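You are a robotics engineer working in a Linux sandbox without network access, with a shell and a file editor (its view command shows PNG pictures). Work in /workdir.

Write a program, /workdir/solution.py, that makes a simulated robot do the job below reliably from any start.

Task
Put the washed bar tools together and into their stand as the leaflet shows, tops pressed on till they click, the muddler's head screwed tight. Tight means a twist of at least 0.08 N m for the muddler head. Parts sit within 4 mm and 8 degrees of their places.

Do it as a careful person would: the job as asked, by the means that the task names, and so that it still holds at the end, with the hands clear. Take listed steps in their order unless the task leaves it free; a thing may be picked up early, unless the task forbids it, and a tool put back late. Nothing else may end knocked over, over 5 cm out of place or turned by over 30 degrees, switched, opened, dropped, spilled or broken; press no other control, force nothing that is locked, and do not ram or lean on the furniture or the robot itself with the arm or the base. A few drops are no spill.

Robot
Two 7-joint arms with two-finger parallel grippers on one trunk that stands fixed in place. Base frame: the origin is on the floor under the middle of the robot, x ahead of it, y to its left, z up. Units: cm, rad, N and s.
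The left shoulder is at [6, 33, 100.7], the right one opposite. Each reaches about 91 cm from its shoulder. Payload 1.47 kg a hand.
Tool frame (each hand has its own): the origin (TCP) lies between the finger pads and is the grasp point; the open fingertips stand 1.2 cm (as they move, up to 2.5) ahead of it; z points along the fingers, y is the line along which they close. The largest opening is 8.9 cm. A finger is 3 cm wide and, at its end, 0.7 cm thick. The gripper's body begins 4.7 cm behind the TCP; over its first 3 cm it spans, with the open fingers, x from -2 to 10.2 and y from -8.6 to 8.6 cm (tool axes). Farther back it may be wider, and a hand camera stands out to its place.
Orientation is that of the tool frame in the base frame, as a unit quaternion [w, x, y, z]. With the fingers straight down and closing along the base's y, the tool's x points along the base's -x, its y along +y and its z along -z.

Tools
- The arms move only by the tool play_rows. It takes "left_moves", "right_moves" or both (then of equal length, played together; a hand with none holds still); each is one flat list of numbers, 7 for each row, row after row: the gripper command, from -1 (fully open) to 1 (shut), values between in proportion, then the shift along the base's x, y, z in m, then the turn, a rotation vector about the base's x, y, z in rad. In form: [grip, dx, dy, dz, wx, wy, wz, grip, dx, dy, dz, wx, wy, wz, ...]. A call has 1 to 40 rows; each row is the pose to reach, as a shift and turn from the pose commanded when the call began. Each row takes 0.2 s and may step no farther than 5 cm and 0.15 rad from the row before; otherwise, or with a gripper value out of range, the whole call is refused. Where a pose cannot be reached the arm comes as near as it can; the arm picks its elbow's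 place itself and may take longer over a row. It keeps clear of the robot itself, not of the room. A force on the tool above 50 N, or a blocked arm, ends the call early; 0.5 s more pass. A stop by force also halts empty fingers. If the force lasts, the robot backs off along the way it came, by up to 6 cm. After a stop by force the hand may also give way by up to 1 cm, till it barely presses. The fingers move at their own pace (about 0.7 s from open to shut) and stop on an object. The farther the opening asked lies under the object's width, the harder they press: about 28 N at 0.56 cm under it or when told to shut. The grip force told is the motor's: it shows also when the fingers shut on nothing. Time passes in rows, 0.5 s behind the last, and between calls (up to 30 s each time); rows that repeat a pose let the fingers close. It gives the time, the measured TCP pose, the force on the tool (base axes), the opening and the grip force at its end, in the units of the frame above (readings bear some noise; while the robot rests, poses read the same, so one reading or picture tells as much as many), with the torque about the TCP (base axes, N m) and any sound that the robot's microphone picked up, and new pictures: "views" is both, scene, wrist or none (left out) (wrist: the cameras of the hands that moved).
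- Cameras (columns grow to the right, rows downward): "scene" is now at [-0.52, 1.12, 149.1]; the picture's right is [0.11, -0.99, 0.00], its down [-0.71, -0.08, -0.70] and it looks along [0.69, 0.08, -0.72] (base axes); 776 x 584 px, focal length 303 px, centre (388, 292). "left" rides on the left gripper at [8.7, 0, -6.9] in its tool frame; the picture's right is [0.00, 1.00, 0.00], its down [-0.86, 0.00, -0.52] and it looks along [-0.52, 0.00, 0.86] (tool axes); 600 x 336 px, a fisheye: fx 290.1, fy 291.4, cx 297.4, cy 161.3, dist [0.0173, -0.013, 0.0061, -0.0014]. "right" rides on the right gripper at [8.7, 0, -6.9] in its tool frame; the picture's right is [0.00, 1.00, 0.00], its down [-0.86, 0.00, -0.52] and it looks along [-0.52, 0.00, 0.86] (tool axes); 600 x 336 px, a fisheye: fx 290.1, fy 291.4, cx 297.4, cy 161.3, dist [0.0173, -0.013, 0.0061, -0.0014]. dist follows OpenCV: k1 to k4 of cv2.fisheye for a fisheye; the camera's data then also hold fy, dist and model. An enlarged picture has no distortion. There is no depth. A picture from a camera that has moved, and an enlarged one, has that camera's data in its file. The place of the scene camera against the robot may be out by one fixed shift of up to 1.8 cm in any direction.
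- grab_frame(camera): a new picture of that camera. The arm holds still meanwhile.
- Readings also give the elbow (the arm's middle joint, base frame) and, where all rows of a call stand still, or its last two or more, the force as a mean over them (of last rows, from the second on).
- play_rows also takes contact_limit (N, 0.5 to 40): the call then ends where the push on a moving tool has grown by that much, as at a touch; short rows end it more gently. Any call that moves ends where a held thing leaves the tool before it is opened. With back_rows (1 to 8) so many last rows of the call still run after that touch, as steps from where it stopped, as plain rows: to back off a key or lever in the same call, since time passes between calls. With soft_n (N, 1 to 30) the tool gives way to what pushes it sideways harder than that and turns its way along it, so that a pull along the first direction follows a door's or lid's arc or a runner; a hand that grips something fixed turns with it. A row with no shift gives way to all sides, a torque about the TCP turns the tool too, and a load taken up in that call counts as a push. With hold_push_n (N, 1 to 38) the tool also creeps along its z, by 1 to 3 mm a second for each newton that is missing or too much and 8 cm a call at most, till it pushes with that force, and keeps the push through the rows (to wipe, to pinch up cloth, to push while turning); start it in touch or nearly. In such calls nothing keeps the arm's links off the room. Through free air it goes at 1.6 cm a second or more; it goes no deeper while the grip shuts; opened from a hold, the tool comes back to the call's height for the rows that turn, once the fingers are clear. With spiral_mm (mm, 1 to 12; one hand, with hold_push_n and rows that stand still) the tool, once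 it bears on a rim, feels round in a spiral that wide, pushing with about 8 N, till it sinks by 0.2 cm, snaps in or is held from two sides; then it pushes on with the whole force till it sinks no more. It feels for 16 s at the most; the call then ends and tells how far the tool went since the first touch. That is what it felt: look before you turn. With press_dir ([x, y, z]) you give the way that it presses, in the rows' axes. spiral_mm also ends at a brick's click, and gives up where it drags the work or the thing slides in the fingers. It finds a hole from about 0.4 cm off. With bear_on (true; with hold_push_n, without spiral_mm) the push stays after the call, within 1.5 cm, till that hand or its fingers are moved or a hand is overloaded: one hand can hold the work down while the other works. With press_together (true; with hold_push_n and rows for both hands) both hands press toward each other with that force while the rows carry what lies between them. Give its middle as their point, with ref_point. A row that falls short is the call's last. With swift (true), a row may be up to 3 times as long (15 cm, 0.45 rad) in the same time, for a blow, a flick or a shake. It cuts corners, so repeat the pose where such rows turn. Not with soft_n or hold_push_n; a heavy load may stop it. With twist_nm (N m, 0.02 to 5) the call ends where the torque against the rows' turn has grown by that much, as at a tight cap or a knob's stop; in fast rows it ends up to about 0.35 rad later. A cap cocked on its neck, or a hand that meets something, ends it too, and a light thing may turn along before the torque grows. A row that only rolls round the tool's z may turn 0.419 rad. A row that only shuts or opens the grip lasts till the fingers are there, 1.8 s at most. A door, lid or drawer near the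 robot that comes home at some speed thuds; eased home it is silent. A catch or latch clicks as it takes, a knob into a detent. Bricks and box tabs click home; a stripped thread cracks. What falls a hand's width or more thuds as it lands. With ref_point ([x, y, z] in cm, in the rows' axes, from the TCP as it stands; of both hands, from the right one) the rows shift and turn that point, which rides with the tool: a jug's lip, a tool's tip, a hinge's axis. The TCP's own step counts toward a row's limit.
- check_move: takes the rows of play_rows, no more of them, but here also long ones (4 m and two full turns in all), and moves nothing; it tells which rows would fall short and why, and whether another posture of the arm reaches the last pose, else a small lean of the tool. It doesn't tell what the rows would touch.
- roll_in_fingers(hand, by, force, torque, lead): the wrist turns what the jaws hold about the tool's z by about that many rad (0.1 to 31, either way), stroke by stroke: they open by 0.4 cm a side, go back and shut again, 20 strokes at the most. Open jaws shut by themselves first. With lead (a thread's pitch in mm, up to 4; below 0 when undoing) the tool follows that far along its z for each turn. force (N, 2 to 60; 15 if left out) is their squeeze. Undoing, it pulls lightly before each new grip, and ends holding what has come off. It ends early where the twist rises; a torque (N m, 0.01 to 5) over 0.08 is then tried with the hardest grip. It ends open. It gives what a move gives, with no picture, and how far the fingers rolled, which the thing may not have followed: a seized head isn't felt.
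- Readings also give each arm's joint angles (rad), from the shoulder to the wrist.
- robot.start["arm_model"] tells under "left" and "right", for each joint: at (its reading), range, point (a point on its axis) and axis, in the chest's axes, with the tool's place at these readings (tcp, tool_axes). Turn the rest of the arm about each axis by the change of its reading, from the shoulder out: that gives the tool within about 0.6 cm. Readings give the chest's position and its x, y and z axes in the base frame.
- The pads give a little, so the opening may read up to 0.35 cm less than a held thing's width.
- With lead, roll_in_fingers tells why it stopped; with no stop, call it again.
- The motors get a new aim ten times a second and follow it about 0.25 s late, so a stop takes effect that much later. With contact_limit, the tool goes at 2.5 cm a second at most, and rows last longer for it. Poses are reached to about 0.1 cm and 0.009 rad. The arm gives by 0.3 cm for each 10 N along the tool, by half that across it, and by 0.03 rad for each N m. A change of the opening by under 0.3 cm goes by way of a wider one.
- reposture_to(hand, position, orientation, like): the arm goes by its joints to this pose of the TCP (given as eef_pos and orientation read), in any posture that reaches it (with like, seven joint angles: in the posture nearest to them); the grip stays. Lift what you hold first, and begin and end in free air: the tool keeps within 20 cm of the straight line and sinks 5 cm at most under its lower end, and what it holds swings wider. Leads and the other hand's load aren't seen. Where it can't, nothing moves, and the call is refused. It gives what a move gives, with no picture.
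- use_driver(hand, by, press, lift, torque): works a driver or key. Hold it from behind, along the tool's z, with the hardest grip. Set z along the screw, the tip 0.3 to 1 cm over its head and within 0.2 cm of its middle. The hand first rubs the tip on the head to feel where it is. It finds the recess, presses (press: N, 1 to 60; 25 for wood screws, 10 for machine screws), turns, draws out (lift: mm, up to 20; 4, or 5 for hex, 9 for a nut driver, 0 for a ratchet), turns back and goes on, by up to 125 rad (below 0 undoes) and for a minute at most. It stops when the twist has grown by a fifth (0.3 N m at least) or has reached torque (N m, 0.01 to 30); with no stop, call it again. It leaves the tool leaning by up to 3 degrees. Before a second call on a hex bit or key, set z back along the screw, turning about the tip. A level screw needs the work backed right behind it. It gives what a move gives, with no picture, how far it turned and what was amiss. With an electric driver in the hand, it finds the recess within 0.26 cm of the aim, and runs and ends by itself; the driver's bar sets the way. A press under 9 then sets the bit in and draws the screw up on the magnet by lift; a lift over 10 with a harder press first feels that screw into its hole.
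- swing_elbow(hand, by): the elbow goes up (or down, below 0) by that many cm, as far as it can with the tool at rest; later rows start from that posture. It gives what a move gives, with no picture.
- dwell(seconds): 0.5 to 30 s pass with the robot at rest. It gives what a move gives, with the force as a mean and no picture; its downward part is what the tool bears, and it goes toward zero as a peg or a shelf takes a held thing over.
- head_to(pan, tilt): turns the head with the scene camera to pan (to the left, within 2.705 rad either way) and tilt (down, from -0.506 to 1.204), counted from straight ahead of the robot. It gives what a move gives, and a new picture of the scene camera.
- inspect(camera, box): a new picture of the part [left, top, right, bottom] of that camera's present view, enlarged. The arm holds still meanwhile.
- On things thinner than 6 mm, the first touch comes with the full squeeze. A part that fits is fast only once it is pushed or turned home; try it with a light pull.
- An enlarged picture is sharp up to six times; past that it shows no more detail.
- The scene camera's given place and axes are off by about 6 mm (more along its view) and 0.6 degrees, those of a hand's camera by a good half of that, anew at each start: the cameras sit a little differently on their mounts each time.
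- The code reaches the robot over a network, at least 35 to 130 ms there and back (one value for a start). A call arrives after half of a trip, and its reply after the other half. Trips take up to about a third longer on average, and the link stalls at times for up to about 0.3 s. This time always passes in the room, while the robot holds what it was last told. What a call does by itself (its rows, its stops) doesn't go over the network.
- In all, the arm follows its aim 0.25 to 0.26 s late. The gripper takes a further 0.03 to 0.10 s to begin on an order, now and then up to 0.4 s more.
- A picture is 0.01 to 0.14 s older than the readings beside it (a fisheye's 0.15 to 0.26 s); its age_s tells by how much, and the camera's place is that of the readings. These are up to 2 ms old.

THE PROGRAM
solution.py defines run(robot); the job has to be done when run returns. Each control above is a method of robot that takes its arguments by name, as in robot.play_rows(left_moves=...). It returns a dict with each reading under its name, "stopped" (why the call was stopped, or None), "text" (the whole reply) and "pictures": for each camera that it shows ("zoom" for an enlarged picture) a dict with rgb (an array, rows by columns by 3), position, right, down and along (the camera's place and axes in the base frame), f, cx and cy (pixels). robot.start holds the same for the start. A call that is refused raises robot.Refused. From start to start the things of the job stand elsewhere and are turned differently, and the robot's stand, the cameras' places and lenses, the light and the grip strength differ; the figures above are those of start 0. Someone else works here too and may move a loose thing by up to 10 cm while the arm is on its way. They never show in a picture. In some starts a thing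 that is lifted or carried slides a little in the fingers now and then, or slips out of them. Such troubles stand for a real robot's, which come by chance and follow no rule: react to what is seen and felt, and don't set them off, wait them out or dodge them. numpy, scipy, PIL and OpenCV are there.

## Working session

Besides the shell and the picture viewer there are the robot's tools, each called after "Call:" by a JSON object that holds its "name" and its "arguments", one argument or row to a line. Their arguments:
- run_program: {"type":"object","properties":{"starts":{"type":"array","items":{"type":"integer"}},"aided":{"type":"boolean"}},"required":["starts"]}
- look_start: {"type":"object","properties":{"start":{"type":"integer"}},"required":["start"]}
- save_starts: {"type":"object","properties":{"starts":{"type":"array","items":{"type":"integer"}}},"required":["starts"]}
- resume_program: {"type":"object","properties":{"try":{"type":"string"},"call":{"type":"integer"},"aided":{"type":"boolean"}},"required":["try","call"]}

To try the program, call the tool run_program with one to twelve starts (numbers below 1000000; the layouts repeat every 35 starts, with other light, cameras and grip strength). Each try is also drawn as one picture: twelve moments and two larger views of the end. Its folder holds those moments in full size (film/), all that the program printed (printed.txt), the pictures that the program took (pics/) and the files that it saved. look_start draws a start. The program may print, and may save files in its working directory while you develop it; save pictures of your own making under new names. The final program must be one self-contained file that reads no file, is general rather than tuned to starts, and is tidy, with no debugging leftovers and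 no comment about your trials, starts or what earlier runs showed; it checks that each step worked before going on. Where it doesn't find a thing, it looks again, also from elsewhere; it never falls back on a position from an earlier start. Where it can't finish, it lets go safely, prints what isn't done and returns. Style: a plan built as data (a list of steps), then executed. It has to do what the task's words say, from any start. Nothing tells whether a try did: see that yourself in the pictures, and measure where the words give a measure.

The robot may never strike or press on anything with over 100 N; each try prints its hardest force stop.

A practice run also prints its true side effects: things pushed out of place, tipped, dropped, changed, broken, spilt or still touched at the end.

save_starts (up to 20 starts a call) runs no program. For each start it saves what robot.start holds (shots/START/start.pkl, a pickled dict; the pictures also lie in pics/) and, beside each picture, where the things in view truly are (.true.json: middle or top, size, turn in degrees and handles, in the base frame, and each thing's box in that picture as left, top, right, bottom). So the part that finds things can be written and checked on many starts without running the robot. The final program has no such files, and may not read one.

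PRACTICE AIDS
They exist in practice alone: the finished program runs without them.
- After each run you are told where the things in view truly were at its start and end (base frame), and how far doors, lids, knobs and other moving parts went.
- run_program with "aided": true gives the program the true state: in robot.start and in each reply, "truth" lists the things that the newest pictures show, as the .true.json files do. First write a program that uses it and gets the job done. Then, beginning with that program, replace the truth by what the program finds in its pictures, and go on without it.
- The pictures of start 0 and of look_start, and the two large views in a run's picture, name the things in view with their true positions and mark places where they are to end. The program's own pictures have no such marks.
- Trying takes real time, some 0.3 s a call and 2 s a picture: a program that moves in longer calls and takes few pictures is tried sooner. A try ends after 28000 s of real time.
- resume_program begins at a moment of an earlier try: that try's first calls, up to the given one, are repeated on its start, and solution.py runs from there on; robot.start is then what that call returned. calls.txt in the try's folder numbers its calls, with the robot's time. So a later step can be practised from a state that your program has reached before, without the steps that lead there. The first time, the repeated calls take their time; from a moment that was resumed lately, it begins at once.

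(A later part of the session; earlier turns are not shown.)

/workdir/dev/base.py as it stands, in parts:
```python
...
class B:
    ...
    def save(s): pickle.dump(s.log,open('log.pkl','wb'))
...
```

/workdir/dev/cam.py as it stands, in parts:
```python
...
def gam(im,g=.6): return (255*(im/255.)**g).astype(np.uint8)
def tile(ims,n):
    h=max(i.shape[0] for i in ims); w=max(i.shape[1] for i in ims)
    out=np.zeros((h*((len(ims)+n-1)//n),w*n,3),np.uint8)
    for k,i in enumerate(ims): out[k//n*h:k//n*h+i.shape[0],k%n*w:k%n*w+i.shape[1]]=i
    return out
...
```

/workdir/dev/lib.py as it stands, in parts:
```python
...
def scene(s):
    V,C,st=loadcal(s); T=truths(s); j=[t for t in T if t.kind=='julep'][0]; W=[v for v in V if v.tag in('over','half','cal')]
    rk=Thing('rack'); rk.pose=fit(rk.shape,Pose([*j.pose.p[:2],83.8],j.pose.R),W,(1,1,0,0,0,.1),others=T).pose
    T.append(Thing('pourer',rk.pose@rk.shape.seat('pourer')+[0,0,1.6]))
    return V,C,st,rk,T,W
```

```bash
cd /workdir; cat dev/lib.py dev/cam.py dev/e9.py dev/t9.py dev/t6.py dev/t8.py; ls runs/011_start0 shots/0 pics; nproc; free -m
```

```text
import glob,pickle,sys,time
for f in sorted(glob.glob('/workdir/dev/src/p*.py')): exec(compile(open(f).read(),f,'exec'))
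from cam import tile,save,gam,grid
np.set_printoptions(linewidth=200,suppress=True,precision=3)
TN={'brass shaker body':'body','bitters bottle':'bottle','wooden muddler handle':'handle','large thimble measure':'large thimble','small thimble measure':'small thimble','brass stirrer':'stirrer','cocktail pick':'pick','julep strainer':'julep','lemon reamer':'reamer','brass strainer top':'top','brass shaker cap':'cap','muddler head':'head'}
def qpose(st,h):
    w,x,y,z=st[h+'_orientation']; return Pose(st[h+'_eef_pos'],Rotation.from_quat([x,y,z,w]).as_matrix())
def load(run):
    L=pickle.load(open(f'/workdir/runs/{run}/log.pkl','rb')); C={'scene':Camera('scene',1.5),'left':Camera('left',.4),'right':Camera('right',.4)}; V=[]
    for e in L:
        g=[(qpose(e['state'],h),gripper(e['state'][h+'_finger_gap']),.03) for h in('left','right')] if e['state'] else []
        v=View(e['pic'],C[e['cam']],g); v.tag=e['tag']; v.truth=e['truth']; v.state=e['state']; V.append(v)
    return V,C
def truths(s):
    from g4 import truth
    out=[]
    for t in truth(s):
        k=TN[t['name']]; out.append(Thing(k,Pose([*t['centre'][:2],t['foot_top_z'][0]],about_z(t['yaw']+90 if k in('stirrer','julep') else 0))))
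    return out
def draw(v,things,others=(),sc=1,col=(0,255,0),g=.7):
    im=gam(np.clip(v.rgb,0,255),g)
    if sc!=1: im=cv2.resize(im,None,fx=sc,fy=sc,interpolation=cv2.INTER_CUBIC)
    for t in things:
        _,uv,_=v.outline(t.shape,t.pose,[o for o in others if o is not t])
        for u in (uv+.5)*sc-.5: im[int(round(u[1])),int(round(u[0]))]=col
    return im
def crop(v,t,others=(),n=300,pad=1.25):
    uv=v.project(t.cloud()); c=(uv.min(0)+uv.max(0))/2; h=(uv.max(0)-uv.min(0)).max()/2*pad+3; sc=n/2/h
    M=np.array([[sc,0,n/2-sc*c[0]],[0,sc,n/2-sc*c[1]]]); im=cv2.warpAffine(gam(np.clip(v.rgb,0,255),.7),M,(n,n),flags=cv2.INTER_CUBIC)
    for u in v.outline(t.shape,t.pose,[o for o in others if o is not t])[1]*sc+M[:,2]: cv2.circle(im,(int(u[0]*16),int(u[1]*16)),10,(0,255,0),-1,cv2.LINE_AA,4)
    return im
S0={0:(71.4,6.8),1:(60.2,5.6),2:(66,6),3:(61.6,-1.8),4:(72,-4),5:(71.2,6.2),6:(66.2,2.8),7:(70.2,-9.2),8:(61.8,3.4),9:(66.4,7.8)}
def loadcal(s):
    out=pickle.load(open('/workdir/dev/cal011.pkl','rb')); V,C=load(f'011_start{s}')
    for k in C: C[k].mount=Pose(*out[s][2][k])
    return V,C,Thing('stand',Pose(*out[s][:2]))
def rect(v,frame,xr,yr,sc,g=.7):
    Y,X=np.meshgrid(np.arange(yr[1],yr[0],-1/sc),np.arange(xr[1],xr[0],-1/sc)); uv=v.project(frame.apply(np.stack([X,Y,0*X],-1))).astype(np.float32)
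    return gam(np.clip(cv2.remap(v.rgb,uv,None,cv2.INTER_CUBIC),0,255),g)
def scene(s):
    V,C,st=loadcal(s); T=truths(s); j=[t for t in T if t.kind=='julep'][0]; W=[v for v in V if v.tag in('over','half','cal')]
    rk=Thing('rack'); rk.pose=fit(rk.shape,Pose([*j.pose.p[:2],83.8],j.pose.R),W,(1,1,0,0,0,.1),others=T).pose
    T.append(Thing('pourer',rk.pose@rk.shape.seat('pourer')+[0,0,1.6]))
    return V,C,st,rk,T,W
import numpy as np, cv2, pickle
def proj(pic,P):
    P=np.asarray(P,float); d=P-pic['position']
    x,y,z=d@pic['right'],d@pic['down'],d@pic['along']
    if pic.get('model')=='fisheye':
        r=np.hypot(x,y)+1e-12; t=np.arctan2(r,z); k=pic['dist']
        td=t*(1+k[0]*t**2+k[1]*t**4+k[2]*t**6+k[3]*t**8)
        return np.stack([pic['cx']+pic['f']*td*x/r,pic['cy']+pic['fy']*td*y/r],-1)
    return np.stack([pic['cx']+pic['f']*x/z,pic['cy']+pic['f']*y/z],-1)
def rectify(pic,o,u,v,ur,vr,s):
    U,V=np.meshgrid(np.arange(ur[0],ur[1],1/s),np.arange(vr[1],vr[0],-1/s))
    P=o+U[...,None]*u+V[...,None]*v
    m=proj(pic,P).astype(np.float32)
    return cv2.remap(pic['rgb'],m[...,0],m[...,1],cv2.INTER_CUBIC)
def grid(im,ur,vr,s,step=1,lab=2):
    im=im.copy(); ov=im.copy()
    for a in np.arange(np.ceil(ur[0]),ur[1],step):
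        x=int(round((a-ur[0])*s)); cv2.line(ov,(x,0),(x,im.shape[0]),(0,255,255) if a else (255,0,0),1)
    for a in np.arange(np.ceil(vr[0]),vr[1],step):
        y=int(round((vr[1]-a)*s)); cv2.line(ov,(0,y),(im.shape[1],y),(0,255,255) if a else (255,0,0),1)
    im=cv2.addWeighted(im,.7,ov,.3,0)
    for a in np.arange(np.ceil(ur[0]),ur[1],step):
        if a%lab==0: cv2.putText(im,'%g'%a,(int(round((a-ur[0])*s))+1,10),0,.35,(255,255,0))
    for a in np.arange(np.ceil(vr[0]),vr[1],step):
        if a%lab==0: cv2.putText(im,'%g'%a,(1,int(round((vr[1]-a)*s))-1),0,.35,(255,255,0))
    return im
def gam(im,g=.6): return (255*(im/255.)**g).astype(np.uint8)
def tile(ims,n):
    h=max(i.shape[0] for i in ims); w=max(i.shape[1] for i in ims)
    out=np.zeros((h*((len(ims)+n-1)//n),w*n,3),np.uint8)
    for k,i in enumerate(ims): out[k//n*h:k//n*h+i.shape[0],k%n*w:k%n*w+i.shape[1]]=i
    return out
def save(im,f='/tmp/a.png'): cv2.imwrite(f,np.ascontiguousarray(im[...,::-1]))

import pickle
def rectify(pic,z,x0,y0,nx,ny,sc):
    U,V=np.meshgrid(np.arange(ny*sc)/sc,np.arange(nx*sc)/sc); d=np.stack([x0-V,y0-U,0*U+z],-1)-pic['position']
    x,y,w=d@pic['right'],d@pic['down'],d@pic['along']
    return cv2.remap(pic['rgb'],(pic['cx']+pic['f']*x/w).astype(np.float32),(pic['cy']+pic['f']*y/w).astype(np.float32),cv2.INTER_LINEAR)
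def pj(pic,P):
    d=np.array(P)-pic['position']; return np.stack([pic['cx']+pic['f']*(d@pic['right'])/(d@pic['along']),pic['cy']+pic['f']*(d@pic['down'])/(d@pic['along'])],-1)
def look_pose(target,heading,pitch,z):
    R=attitude(heading,pitch); ray=R@CAMERA_IN_TOOL.R@[0,-.15,1]; off=R@CAMERA_IN_TOOL.p
    return Pose(target+ray*(z+off[2]-target[2])/ray[2]-off,R)
def run(robot):
    L=Link(robot); H=[Hand(L,'left'),Hand(L,'right')]; log=[]
    def snap(tag,cam,box=None):
        r=L.call('grab_frame',camera=cam) if box is None else L.call('inspect',camera=cam,box=[int(b) for b in box])
        pic=list(r['pictures'].values())[0]
        log.append(dict(tag=tag,cam=cam,pic=pic,state={k:v for k,v in L.readings.items() if k not in('pictures','text','arm_model','truth')},truth=r.get('truth'))); return pic
    def park(h): h.swing(Pose([38,h.side*48,114],attitude(-h.side*10,30)),EASY_POSTURE)
    for h in H: park(h)
    r=L.call('head_to',pan=0,tilt=.75); p=r['pictures']['scene']
    HO=[(-7.2,3.4,2.6),(0,6,.66),(6.8,6,.5),(12.2,6,.5),(0,0,2),(6.4,0,1.2),(12.2,0,.95),(-8.2,-5.2,1.8),(-3,-5.8,1.4)]
    sc=5; T=np.zeros((20*sc,30*sc),np.float32); T[2*sc:18*sc,int(2.2*sc):int(27.8*sc)]=1
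    for u,v,r in HO: cv2.circle(T,(int((u+13.2)*sc),int((9.8-v)*sc)),int(r*sc+.5),.3,-1)
    log.append(dict(tag='wide',cam='scene',pic=p,state={},truth=None))
    im=rectify(p,84,100,45,60,80,sc).astype(np.float32); m=np.clip(im[...,0]-im[...,2],0,None)*(im[...,0]>1.15*im[...,1])
    r=cv2.matchTemplate(m,T,cv2.TM_CCOEFF_NORMED); j,i=np.unravel_index(r.argmax(),r.shape); S=np.array([100-j/sc-9.8,45-i/sc-13.2,84]); print(S,r.max())
    for y0,y1 in((-4,46),(-46,4)):
        uv=pj(p,[S+[x,y,z] for x in(-22,20) for y in(y0,y1) for z in(-4,8)]); snap('half','scene',np.r_[np.maximum(uv.min(0),0),np.minimum(uv.max(0),[776,584])])
    for h in H:
        first=True
        for x,y in((-11,29),(7,29),(7,9),(-11,9)):
            c=S+[x,y*h.side,0]; a=h.heading_to(c); R=attitude(a,30); P=Pose(np.r_[(c-R@CAMERA_IN_TOOL.p)[:2],104],R)
            if first: h.swing(P,EASY_POSTURE); first=False
            else: h.move(P)
            L.call('dwell',seconds=.5); snap('raw',h.name); snap('over',h.name,[132,0,468,336])
        c=S+[0,-1.8,0]; a=h.heading_to(c)
        for da,pi in((-35,35),(0,48),(35,35)):
            h.move(look_pose(c,a+da,pi,102)); L.call('dwell',seconds=.5); snap('cal',h.name,[150,0,450,280]); print(h.joints)
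        park(h)
    pickle.dump(log,open('log.pkl','wb'))
from lib import *
from g4 import truth
class FakeLink:
    def __init__(s,st): s.readings=st
def world_for(s):
    st=pickle.load(open(f'../shots/{s}/start.pkl','rb')); L=FakeLink(st); H=[Hand(L,'left'),Hand(L,'right')]; w=World(H); T=truths(s)
    S=pickle.load(open('stands.pkl','rb'))[s]; w.stand.pose=Pose([*S,84]); j=[t for t in T if t.kind=='julep'][0]; w.rack.pose=j.pose+[0,0,3.2]
    for t in T:
        if t.kind in LOOSE: w[t.kind].pose=t.pose
    for n in RACKED: w[n].pose=w.rack_seat(w[n],n)
    for k,p in(('red syrup',(-5.2,38.2)),('green syrup',(-13.7,40.7)),('carafe',(19.75,15.15)),('kettle',(25.4,-10.4)),('cup 1',(10,-51.5)),('cup 2',(-5,-55))): w[k].pose=w.stand.pose+[*p,-4]
    return w,H
ORDER=['body','top','cap','stirrer 2','julep','stirrer 1','reamer','handle','bottle','pourer','head','large thimble','small thimble','pick 1','pick 2','pick 3','pick 4']
ON={'top':('body',8.9),'cap':('top',3.7),'pourer':('bottle',8),'head':('handle',12.9)}
if __name__=='__main__':
  for s in eval(sys.argv[1]):
    w,H=world_for(s); P=Planner(w); out=[]; t0=time.time()
    print(s,w.stand.pose.p,[n for n in LOOSE if not w[n].pose])
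    for n in ORDER:
        t=w[n]; goal=w[ON[n][0]].pose+ON[n][1]*UP if n in ON else w.stand.pose@w.stand.shape.seat(n)
        if not t.pose: t.pose=goal; continue
        tr=P.transfer(t,goal,w[ON[n][0]] if n in ON else None)
        if not tr: out.append(f'{n}:NONE')
        else:
            h=tr.pick.hand; sp=Space(w,t); r1,q=P.route(h,Pose([38,h.side*48,114],attitude(-h.side*10,30)),h.arm.solve(Pose([38,h.side*48,114],attitude(-h.side*10,30)),EASY_POSTURE),tr.pick.hover,tr.pick.opening,Space(w))
            h.load,h.hold=t,tr.grip.tool.inverse(); lift=1.6 if t.pose.p[2]<80.3 else 4.8
            r2,q=P.route(h,tr.pick.tool+lift*UP,tr.pick.posture if q is None else h.arm.solve(tr.pick.tool+lift*UP,q),tr.place.tool+(3.2 if n in ON else 4.8)*UP,tr.grip.width,sp); h.load=None
            hd=lambda y:bearing(y.tool.axis)
            flag=('' if r1 else ' NOROUTE1')+(' z%.0f/%d'%((r2[0]@h.hold).p[2],len(r2)) if r2 else ' NOROUTE2')
            if len(sys.argv)>2 or 'NO' in flag or min(tr.pick.room,tr.place.room)<.9: out.append('%s:%s p%.0f h%.0f/%.0f r%.1f/%.1f%s'%(n,h.name[0],180-tr.pick.tool.tilt,hd(tr.pick),hd(tr.place),tr.pick.room,tr.place.room,flag))
        t.pose=goal
        if n=='head':
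            t1=time.time(); sc=P.screwing(t,w['handle'])
            out.append('SCREW %s p%.0f h%.0f z%.1f r%.1f %s | p%.0f h%.0f a%d r%.1f %.0fs'%(sc[0].hand.name,180-sc[0].tool.tilt,hd(sc[0]),sc[0].tool.p[2],sc[0].room,sc[0].posture.round(1),180-sc[1].way.tool.tilt,hd(sc[1].way),sc[1].angle,sc[1].way.room,time.time()-t1) if sc else 'SCREW NONE')
    print('   %.0fs'%(time.time()-t0),'; '.join(out),flush=True)
from lib import *
out={}
for s in range(10):
    V,C=load(f'011_start{s}'); t0=time.time()
    st=Thing('stand',Pose([*S0[s],84])); W=[v for v in V if v.tag in('cal','half')]
    calibrate([st],W,(2.,.6,.25,.12,.06,.06))
    res=[misfit(v.match(st.shape,st.pose,.06),st.pose) for v in W]
    print(s,st.pose.p,'%.2f'%st.pose.yaw,'%.1fs'%(time.time()-t0),np.array([np.median(np.abs(r)) for r in res]).round(2),'%.2f'%likeness(st.shape,st.pose,W),*[np.r_[c.mount.p,np.degrees(rotvec(c.mount.R))].round(1) for c in C.values()])
    out[s]=(st.pose.p,st.pose.R,{k:(c.mount.p,c.mount.R) for k,c in C.items()})
pickle.dump(out,open('cal011.pkl','wb'))
T=truths(s); save(tile([draw(v,T+[st],T+[st]) for v in V[1:3]+[V[4],V[11]]],2))
V,C=load('011_start9'); st=Thing('stand',Pose(*out[9][:2]))
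for k in C: C[k].mount=Pose(*out[9][2][k])
for v in V[3:11]+V[14:22]:
    m=v.match(st.shape,st.pose,.2)
    if len(m.points)>100: print(v.tag,len(m.points),np.linalg.lstsq(m.normals,-misfit(m,st.pose).clip(-1.5,1.5),rcond=None)[0].round(2),end='; ')
from lib import *
for s in range(10):
    V,C,st,rk,T,W=scene(s); H=V[1:3]; t0=time.time(); w=World([])
    V0,_=load(f'011_start{s}')
    w.find_block(w.stand,V0[:1],np.array([45,-25]),np.array([90,25])); e=w.stand.pose.p-st.pose.p; sc=likeness(st.shape,w.stand.pose,V0[:1]); y=w.stand.pose.yaw; w.stand.pose=st.pose; t1=time.time()
    w.find_block(w.rack,H,st.pose.p[:2]+[-5,-40],st.pose.p[:2]+[15,-15])
    print(s,e,'%.1f %.2f'%(y,sc),w.rack.pose.p-rk.pose.p,'%.1f %.2f'%(w.rack.pose.yaw-rk.pose.yaw,likeness(rk.shape,w.rack.pose,H)),'%.1f %.1f'%(t1-t0,time.time()-t1),end=' ')
    A=H+[v for v in V if v.tag=='raw']
    w.assign([(w[n],w.rack_seat(w[n],n)) for n in RACKED],A)
    print(np.array([likeness(w[n].shape,w[n].pose,A,w.known(w[n])) if w[n].pose else -1 for n in RACKED]).round(2))
pics:

runs/011_start0:
calls.txt
film.png
log.pkl
printed.txt
solution.py

shots/0:
pics
start.pkl
2
               total        used        free      shared  buff/cache   available
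Mem:            3984         269        3755          13         166        3714
Swap:              0           0           0
```

View /workdir/start0/pics/000_scene.png

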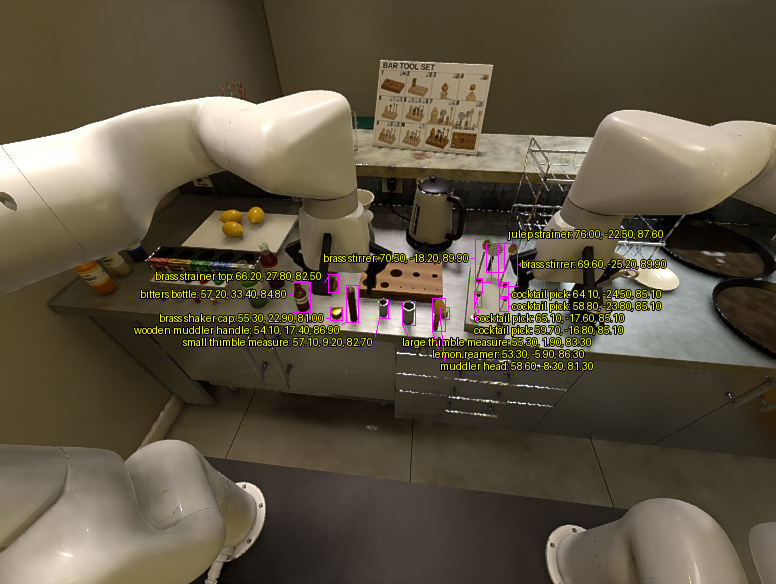

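```bash
cd /workdir/dev; cat > v1.py <<'E'
from lib import *
V,C,st,rk,T,W=scene(0)
print([(v.tag,v.size.tolist()) for v in V])
save(tile([gam(np.clip(v.rgb,0,255),.7) for v in V[1:3]],1))
E
python3 v1.py; cat g4.py; cat ../runs/011_start0/calls.txt | head -20; ls ../runs/010_start0 ../runs/009_start0
```

```text
[('wide', [776, 584]), ('half', [776, 584]), ('half', [776, 584]), ('raw', [600, 336]), ('over', [600, 600]), ('raw', [600, 336]), ('over', [600, 600]), ('raw', [600, 336]), ('over', [600, 600]), ('raw', [600, 336]), ('over', [600, 600]), ('cal', [600, 600]), ('cal', [600, 600]), ('cal', [600, 600]), ('raw', [600, 336]), ('over', [600, 600]), ('raw', [600, 336]), ('over', [600, 600]), ('raw', [600, 336]), ('over', [600, 600]), ('raw', [600, 336]), ('over', [600, 600]), ('cal', [600, 600]), ('cal', [600, 600]), ('cal', [600, 600])]
from cam import *
import json
def truth(s):
    allt={}
    for c in ['scene','left','right']:
        for t in json.load(open(f'/workdir/shots/{s}/pics/000_{c}.true.json'))['things']:
            allt[(t['name'],tuple(t['centre']))]=t
    return list(allt.values())
if __name__=='__main__':
  ims=[]
  for s in range(20):
    st=pickle.load(open(f'../shots/{s}/start.pkl','rb')); T=truth(s)
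    j=[t for t in T if 'julep' in t['name']][0]
    ur,vr=(-60,55),(38,105); sc=4.3
    im=gam(rectify(st['pictures']['scene'],np.array([0,0,82]),np.array([0,-1,0]),np.array([1,0,0]),ur,vr,sc),.8)
    im=grid(im,ur,vr,sc,10,10)
    for t in T:
        c=(int((-t['centre'][1]-ur[0])*sc),int((vr[1]-t['centre'][0])*sc)); cv2.circle(im,c,int(t['size'][0]/2*sc),(255,0,255),1)
    ims.append(im); print(s,j['centre'][:2],j['yaw'])
  save(tile(ims,4))
  import collections
  D=collections.defaultdict(list); gaps=[]
  for s in range(20):
    T=[t for t in truth(s) if t['foot_top_z'][0]<80.3]
    for t in T: D[t['name']].append(t['centre'][:2])
    gaps.append(min(np.hypot(*(np.array(a['centre'][:2])-b['centre'][:2]))-a['size'][0]/2-b['size'][0]/2 for a in T for b in T if a is not b))
  for k,v in D.items(): print(k,np.min(v,0),np.max(v,0))
  print(np.round(gaps,1))
1 3.0 s reposture_to
2 5.8 s reposture_to
3 6.9 s head_to
4 7.1 s inspect
5 7.2 s inspect
6 9.6 s reposture_to
7 10.7 s dwell
8 10.7 s grab_frame
9 10.8 s inspect
10 12.4 s play_rows
11 13.5 s dwell
12 13.6 s grab_frame
13 13.7 s inspect
14 15.4 s play_rows
15 16.5 s dwell
16 16.6 s grab_frame
17 16.6 s inspect
18 19.1 s play_rows
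19 20.2 s dwell
20 20.3 s grab_frame
../runs/009_start0:
calls.txt
film.png
log.pkl
printed.txt
solution.py

../runs/010_start0:
calls.txt
film.png
log.pkl
printed.txt
solution.py
```

View /tmp/a.png

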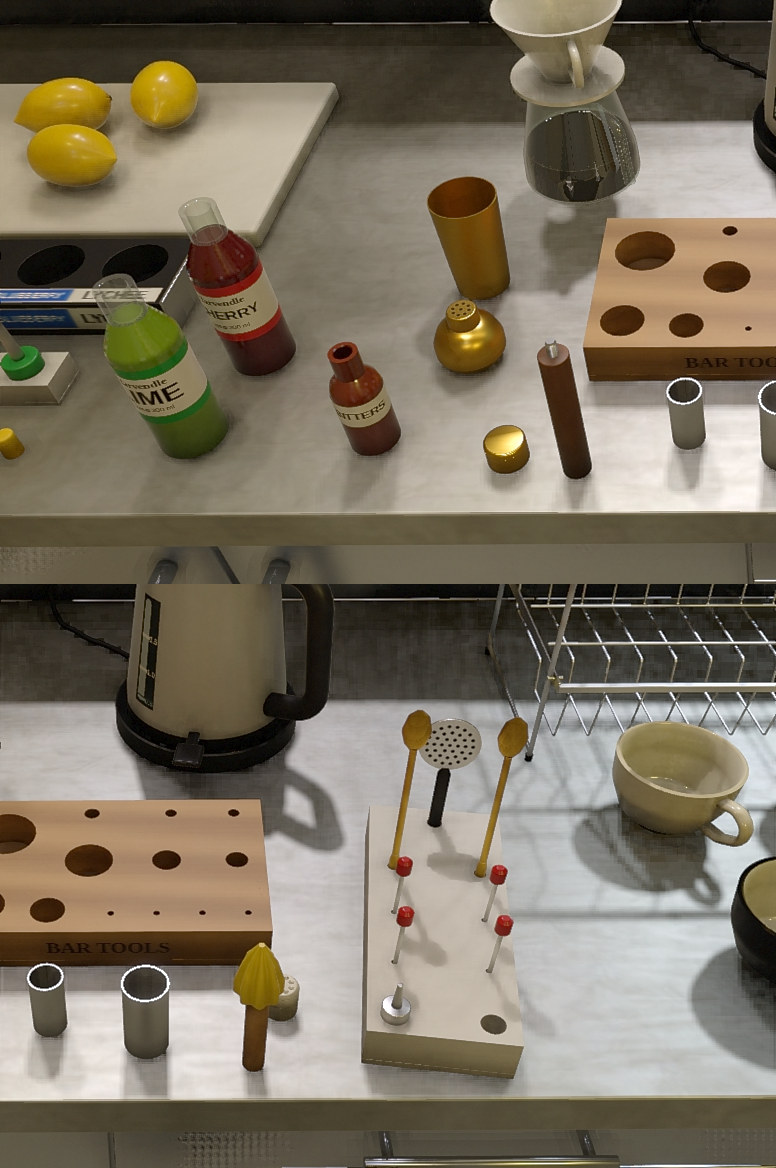

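```bash
cd /workdir/dev; cat e8.py; cat base2.py | head -60; cat ../runs/010_start70/printed.txt | tail -40 | cut -c1-260
```

```text
def variant():
    import os
    for i in range(12):
        try: os.mkdir(f'/tmp/var/{i}'); return i
        except FileExistsError: pass
class Lost(Exception): pass
def put(a,xy,zc,yaw,pitch,w,lift=4.5,z=102,op=1.2):
    over(a,xy,zc+lift,yaw,pitch,w,z=z)
    if a.sh.last[a.h+'_finger_gap']<w*.3: raise Lost()
    a.by([0,0,-lift+.5],step=.5,contact_limit=4,tag='in'); a.by([0,0,0],gap=w+op); a.via([(up(a.p,z+4),a.R)])
def spiral(a,f,mm=3):
    k=dict(spiral_mm=mm) if mm else {}
    a.path([(a.p,a.R)]*(3 if mm else 10),hold_push_n=f,press_dir=[0,0,-1],tag='spiral',**k); print(a.sh.last['text'].split('\n')[-1]); a.sync()
def run(robot):
    b=E(robot)
    try: run2(robot,b)
    except Lost: print('LOST')
    b.save()
def run2(robot,b):
    L=H(robot,'left',b); R=H(robot,'right',b); v=variant(); print('variant',v)
    T={t['name']:np.array(t['centre'][:2]) for t in robot.start['truth']}
    R.rp([50,-40,110],top(10,35),[-.3,-.3,-.5,1.8,0,1.2,0])
    L.rp([50,30,110],top(-10,35),[-.3,-.3,-.5,1.8,0,1.2,0])
    if v%4==0:
        pick(R,T['lemon reamer'],87.3,10,30,3.4); put(R,hole(12.2,0),87.3,25,30,3.4); b.tr('reamer','right'); R.via([([50,-30,110],R.R)])
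        pick(L,T['wooden muddler handle'],89,-20,30,2.2); put(L,hole(6.4,0),89,-20,30,2.2,z=103)
        pick(L,T['small thimble measure'],83.3,-20,30,2.6); put(L,hole(-3,-5.8),83.3+1,-20,30,2.6,lift=3.5+.2)
        pick(L,T['large thimble measure'],84,-20,30,3.4); put(L,hole(-8.2,-5.2),84+.5,-20,30,3.4,lift=4); b.tr('thimble|handle','left')
        L.via([([50,30,110],L.R)])
        pick(R,T['muddler head'],80.7,25,20,2.7,z=104,op=1); R.via([(up(R.p,104),R.R),([55,-30,108],R.R)])
        p,Rh=gpose(hole(6.4,0),87.2,-5,88,2.2,ahead=-1)
        L.rp(up(p-8*Rh[:,2],104),Rh,[-0.08,0.72,0.66,1.9,-2.99,0.9,2.64]); print(b.last['left_joint angles'])
        L.via([(p-8*Rh[:,2],Rh)],gap=3.4); L.via([(p,Rh)],contact_limit=4); L.trim(p,Rh); L.by([0,0,0],gap=0); print(b.last['left_joint angles']); b.tr('handle','left')
        over(R,hole(6.4,0),94.6+.7+.4,10,20,2.7,z=106); b.tr('head|handle','left'); b.tr('head|handle','scene',[330,180,490,340])
        R.by([0,0,-1.8],step=.25,contact_limit=3,tag='on'); b.tr('head|handle','left'); spiral(R,6); b.tr('head|handle','left')
        c=np.r_[hole(6.4,0),0]
        def turn(deg,dz,step,**k):
            n=int(np.ceil(abs(deg)/step)); P=[(c+Rz(deg*i/n)@(R.p-c)+[0,0,dz*i/n],Rz(deg*i/n)@R.R) for i in range(1,n+1)]
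            return R.path(P,**k)
        R.by([0,0,0],gap=3.6); p,Rs=gpose(hole(6.4,0),93.9,45,20,2.7); R.via([(p,Rs)])
        for i in range(22):
            R.by([0,0,0],gap=0)
            r=turn(-70,-.05,7,tag='turn',twist_nm=.15); L.show(); b.tr('head|handle','left',[200,100,400,300])
            if r['stopped']:
                for j in range(12): turn(-3,0,1.5,hold=0,tag='tight') if 0 else turn(-3,0,1.5,tag='tight'); L.show()
                b.tr('head|handle','left'); break
            R.by([0,0,0],gap=3.6); R.via([(p,Rs)],tag='back')
        R.by([0,0,0],gap=3.6); R.by([0,0,6]); b.tr('head|handle','left')
    if v%4==1:
        S=hole(-7.2,3.4)
        pick(L,T['brass shaker body'],86.5,-5,30,5.6,z=100); put(L,S,86.5,-15,30,5.6); b.tr('body','left')
        pick(L,T['brass strainer top'],83.85,-5,30,2.55,z=102); L.by([0,0,5]); b.tr('top','left')
        over(L,S,90.6+3.85+.4,-15,30,2.55,z=102); b.tr('top|body','left')
        L.by([0,0,-2],step=.25,contact_limit=3,tag='on'); b.tr('top|body','left')
        for f in(6,12,18,24,30,36): spiral(L,f,0); b.tr('top|body','left',[200,100,400,300])
        L.by([0,0,0],gap=4); L.by([0,0,4]); b.tr('top|body','left')
        pick(L,T['brass shaker cap'],80.5,-30,30,3.2,z=102); L.by([0,0,20]); b.tr('cap','left')
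        over(L,S,95+.5+.4,-15,30,3.2,z=104); b.tr('cap|top','left')
        L.by([0,0,-3],step=.25,contact_limit=3,tag='on'); b.tr('top|cap','left')
        for f in(6,12,18,24,30,36): spiral(L,f,0); b.tr('top|cap','left',[200,100,400,300])
        L.by([0,0,0],gap=4.6); L.by([0,0,3]); b.tr('top|cap','left')
    if v%4==2:
        pick(L,T['bitters bottle'],87.7,-5,30,2.1,z=102); put(L,hole(0,0),87.7,-15,30,2.1); b.tr('bottle','left')
        L.via([([50,35,110],L.R)])
        R.via([([50,-20,105],top(-10,20))])
        pick(R,[54.3,-16.02],84.15,-10,20,2.04,z=102,op=1,ahead=.2); R.by([0,0,12]); b.tr('x','right',[200,100,400,300]); b.tr('x','scene',[420,200,520,300])
        over(R,hole(0,0),90.4+.15+2,25,20,2.04,z=102,ahead=.2); b.tr('bottle','right',[200,100,400,300]);  b.tr('x','scene',[340,200,440,300])
        R.by([0,0,-3],step=.25,contact_limit=3,tag='on'); spiral(R,10); b.tr('bottle','right',[200,100,400,300])
        for f in(14,18,24,30,36): spiral(R,f,0)
        R.by([0,0,0],gap=3.2); R.by([0,0,4]); b.tr('bottle','right',[200,100,400,300])
    if v%4==3:
        PK=[t['centre'][:2] for t in robot.start['truth'] if 'pick' in t['name']]; PK.sort()
        for xy,u in zip(PK[:2],(2,5.6)):
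            pick(R,xy,86.3,-8,35,.32,op=1.8); R.by([0,0,8]); b.tr('pick','right',[200,100,400,300])
            over(R,hole(u,-6.2),86.3+3.8,-8,35,.32); b.tr('pick','right',[200,100,400,300]); R.by([0,0,-3.4],step=.5,contact_limit=3,tag='in'); R.by([0,0,0],gap=2); R.by([0,0,8]); b.tr('pick','right')
        pick(R,T['julep strainer'],85.5,-8,60,1.1,op=1.5); R.by([0,0,8]); b.tr('julep','right')
        put(R,hole(0,6),85.5,0,60,1.1,z=104); b.tr('julep','right')
TIPG=[0,1,2.2,4.5,6.7,8.9]; TIPZ=[2.45,2.55,2.55,2.45,2.0,1.2]
class H:
    def __init__(s,robot,h,sh):
        s.r=robot; s.h=h; s.sh=sh; s.grip=-1; s.sync()
    def meas(s): return np.array(s.sh.last[s.h+'_eef_pos']),q2R(s.sh.last[s.h+'_orientation'])
    def sync(s): s.p,s.R=s.meas()
    def rp(s,p,R,like):
        s.sh.call('reposture_to',hand=s.h,position=[float(a) for a in p],orientation=[float(a) for a in R2q(R)],like=like); s.p,s.R=np.array(p,float),R; s.show('rp')
    def show(s,tag=''):
        r=s.sh.last;h=s.h;p,R=s.meas()
        extra=[l[:150] for l in r['text'].split('\n') if not any(l.startswith(a) for a in('t:','left_','right_','chest','head pan','left joints','right joints'))]
        print(f"{r['t']} {h[0]} {tag} {p} e{np.round(p-s.p,2)} {np.round(np.degrees(Rot.from_matrix(R@s.R.T).as_rotvec()),1)} F{r[h+'_wrist_force']} T{r[h+'_torque']} g{r[h+'_finger_gap']}/{r[h+'_grip_force']}",*extra)
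    def path(s,poses,gap=None,tag='',**k):
        if gap is not None: s.grip=G(gap)
        for i in range(0,len(poses),40):
            ch=poses[i:i+40]; rows=[]
            for p,R in ch: rows+=[s.grip]+list((p-s.p)/100)+list(Rot.from_matrix(R@s.R.T).as_rotvec())
            r=s.sh.call('play_rows',**{s.h+'_moves':[float(x) for x in rows]},**k)
            if r['stopped']: s.sync(); break
            s.p,s.R=ch[-1]
        s.show(tag); return r
    def line(s,a,b,step=4,rstep=.13):
        w=Rot.from_matrix(b[1]@a[1].T).as_rotvec(); n=int(max(1,np.ceil(np.linalg.norm(b[0]-a[0])/step),np.ceil(np.linalg.norm(w)/rstep)))
        return [(a[0]+(b[0]-a[0])*i/n,Rot.from_rotvec(w*i/n).as_matrix()@a[1]) for i in range(1,n+1)]
    def via(s,way,step=4,hold=0,**k):
        P=[];a=(s.p,s.R)
        for p,R in way: b=(np.array(p,float),R); P+=s.line(a,b,step); a=b
        return s.path(P+[a]*hold,**k)
    def by(s,d,**k): return s.via([(s.p+np.array(d,float),s.R)],**k)
    def trim(s,p,R,n=2):
        for i in range(n):
            pm,Rm=s.meas(); e=p-pm
            if np.linalg.norm(e)<.04: break
            s.via([(s.p+.6*e,s.R)],tag='trim'); print('     left',np.round(p-s.meas()[0],2))
def gpose(xy,zc,yaw,pitch,w,ahead=.4):
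    # zc: height of the finger's lowest corner
    R=top(yaw,pitch); tip=np.interp(w,TIPG,TIPZ); f=np.array([np.cos(np.radians(yaw)),np.sin(np.radians(yaw)),0])
    return np.r_[xy,zc]-ahead*f-R@[-1.5,0,tip],R
def up(p,z): return np.r_[p[:2],z]
def pick(a,xy,zc,yaw,pitch,w,z=102,op=1.4,ahead=.4):
    p,R=gpose(xy,zc,yaw,pitch,w,ahead)
    a.via([(up(a.p,max(a.p[2],z)),a.R),(up(p,z),R),(p+[0,0,2],R)],gap=w+op,tag='pre'); a.via([(p,R)],step=1,tag='down'); a.trim(p,R,1); a.by([0,0,0],gap=0,tag='shut')
def over(a,xy,zc,yaw,pitch,w,z=102,ahead=.4):
    p,R=gpose(xy,zc,yaw,pitch,w,ahead)
    a.via([(up(a.p,z),a.R),(up(p,z),R),(p+[0,0,1],R),(p,R)],hold=1,tag='over'); a.trim(p,R); print('   ',a.sh.last[a.h+'_joint angles'])
     left [ 0.08  0.02 -0.  ]
17.8 l trim [70.92  6.89 95.27] e[-0.02 -0.09  0.07] [ 0.   0.1 -0.1] F[-0.5, 0.2, -1.5] T[0.04, 0.01, 0.03] g2.09/28.0
     left [-0.07  0.04 -0.11]
    [0.201, 0.482, 0.225, 1.646, -0.319, 0.522, 0.346]
20.3 l in [70.98  6.98 91.4 ] e[0. 0. 0.] [0. 0. 0.] F[-0.1, -1.0, 0.4] T[-0.02, 0.0, 0.03] g2.09/27.8 stopped in row 8 (left hand): the force on the tool changed by as much as was asked; the commanded pose now lies on the row's line, as far along as th
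21.3 l  [70.98  6.98 91.41] e[0.   0.   0.01] [0. 0. 0.] F[0.7, 0.5, 0.4] T[-0.02, 0.01, 0.0] g3.33/0.0
22.6 l  [ 70.93   7.11 105.88] e[-0.05  0.13 -0.12] [ 0.   0.1 -0. ] F[0.3, -0.1, -0.5] T[0.0, -0.03, -0.01] g3.33/0.0
    TRUTH bitters bottle [71.3, 6.9, 85.6] -85.0 0 [80.8, 90.4]
25.9 l  [ 49.96  34.96 109.88] e[-0.04 -0.04 -0.12] [0. 0. 0.] F[0.4, -0.1, 0.3] T[0.0, 0.0, 0.02] g3.33/0.2
27.7 r  [ 50.12 -20.07 105.12] e[ 0.12 -0.07  0.12] [-0.1 -0.4 -0.2] F[0.0, 0.2, 0.1] T[0.03, 0.01, 0.0] g8.89/0.1
30.2 r pre [ 54.65 -16.18  89.23] e[ 0.02 -0.1   0.17] [-0.1  0.1 -0.2] F[-0.5, 0.2, 0.1] T[-0.01, 0.01, -0.04] g3.08/0.0
31.4 r down [ 54.59 -16.11  87.14] e[-0.04 -0.03  0.08] [-0.1  0.1 -0.2] F[0.3, 0.0, -0.7] T[0.01, -0.01, -0.02] g3.08/0.1
32.1 r trim [ 54.7  -16.06  87.07] e[ 0.04 -0.    0.06] [-0.1  0.1 -0.2] F[-0.3, -0.2, 0.6] T[0.03, 0.06, 0.02] g3.08/0.2
     left [-0.07 -0.02 -0.01]
33.1 r shut [ 54.72 -16.09  87.11] e[ 0.06 -0.03  0.1 ] [-0.1  0.1 -0.2] F[-0.2, 0.6, 0.8] T[0.01, -0.02, -0.01] g2.07/27.6
34.3 r  [ 54.76 -16.21  99.  ] e[ 0.1  -0.15 -0.01] [-0.1  0.1 -0.2] F[0.4, 0.2, 0.1] T[-0.01, -0.05, 0.01] g2.07/27.5
37.9 r over [71.5   7.   95.52] e[-0.02  0.02  0.06] [-0.1  0.1 -0.1] F[-0.3, -1.3, -0.1] T[0.0, -0.01, -0.02] g2.07/27.8
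38.6 r trim [71.54  6.98 95.38] e[ 0.01  0.02 -0.04] [-0.1  0.1 -0.1] F[-0.2, -0.5, -0.3] T[0.02, 0.01, -0.01] g2.07/27.9
     left [-0.02 -0.    0.08]
39.6 r trim [71.59  6.98 95.43] e[ 0.08  0.02 -0.04] [-0.1  0.1 -0.1] F[0.3, 0.3, 0.1] T[0.0, 0.01, 0.03] g2.07/27.9
     left [-0.07 -0.    0.03]
    [0.367, 0.937, 0.431, 0.843, -0.445, 1.082, 0.284]
    TRUTH bitters bottle [71.3, 6.9, 85.6] -85.0 0 [80.8, 90.4]
41.3 r on [71.52  6.99 95.08] e[0. 0. 0.] [0. 0. 0.] F[0.7, 0.2, 1.2] T[0.05, -0.03, 0.03] g2.07/27.4 stopped in row 4 (right hand): the force on the tool changed by as much as was asked; the commanded pose now lies on the row's line, as far along as t
58.6 r spiral [71.5   7.27 94.93] e[-0.02  0.28 -0.15] [ 0.3 -0.4 -1.3] F[0.1, -0.7, 8.3] T[-0.03, -0.05, -0.01] g2.07/27.7 the right tool went since the first touch: [-0.08, 0.25, -0.14]
head pan, tilt: [0.031, 0.768]
    TRUTH bitters bottle [71.3, 7.0, 85.7] -84.0 2 [80.8, 90.5]
61.2 r spiral [71.55  7.23 94.91] e[ 0.05 -0.04 -0.02] [-0.1 -0.4  0.9] F[0.2, -1.5, 13.1] T[-0.05, 0.0, -0.01] g2.07/27.7
head pan, tilt: [0.031, 0.768]
63.8 r spiral [71.6   7.27 94.9 ] e[ 0.05  0.04 -0.01] [ 0.1 -0.2  0. ] F[-2.5, -3.0, 17.3] T[-0.14, 0.0, -0.04] g2.07/27.9
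head pan, tilt: [0.031, 0.768]
66.4 r spiral [71.55  7.29 93.12] e[-0.05  0.02 -1.78] [0. 0. 0.] F[-5.7, -3.3, 20.6] T[-0.14, 0.14, -0.03] g2.06/28.0
head pan, tilt: [0.031, 0.768]
69.1 r spiral [71.73  7.4  92.95] e[ 0.18  0.11 -0.17] [ 0.6 -0.6  0.1] F[-2.2, -3.4, 28.7] T[-0.05, 0.1, 0.02] g2.06/27.9
head pan, tilt: [0.031, 0.768]
72.2 r spiral [71.89  7.21 91.17] e[0. 0. 0.] [0. 0. 0.] F[-2.1, -1.3, 1.9] T[-0.09, 0.12, 0.01] g2.06/28.0 stops so far: 1 stopped in row 10 (right hand): the arm was blocked; the commanded pose is now the measured one
stopped in row 10 (right hand): the arm was blocked; the commanded pose is now the measured one
73.8 r  [71.88  7.21 91.16] e[-0.01  0.   -0.01] [-0.1 -0.  -0. ] F[0.8, 0.0, -0.5] T[-0.02, 0.01, 0.0] g3.2/0.1 stops so far: 1
74.7 r  [72.13  7.47 95.1 ] e[ 0.24  0.26 -0.07] [ 0.  -0.2 -0. ] F[0.2, -1.1, 1.5] T[-0.01, 0.02, 0.01] g3.2/0.1 stops so far: 1
    TRUTH bitters bottle [71.2, 6.7, 85.6] -81.0 0 [80.8, 90.4]
```

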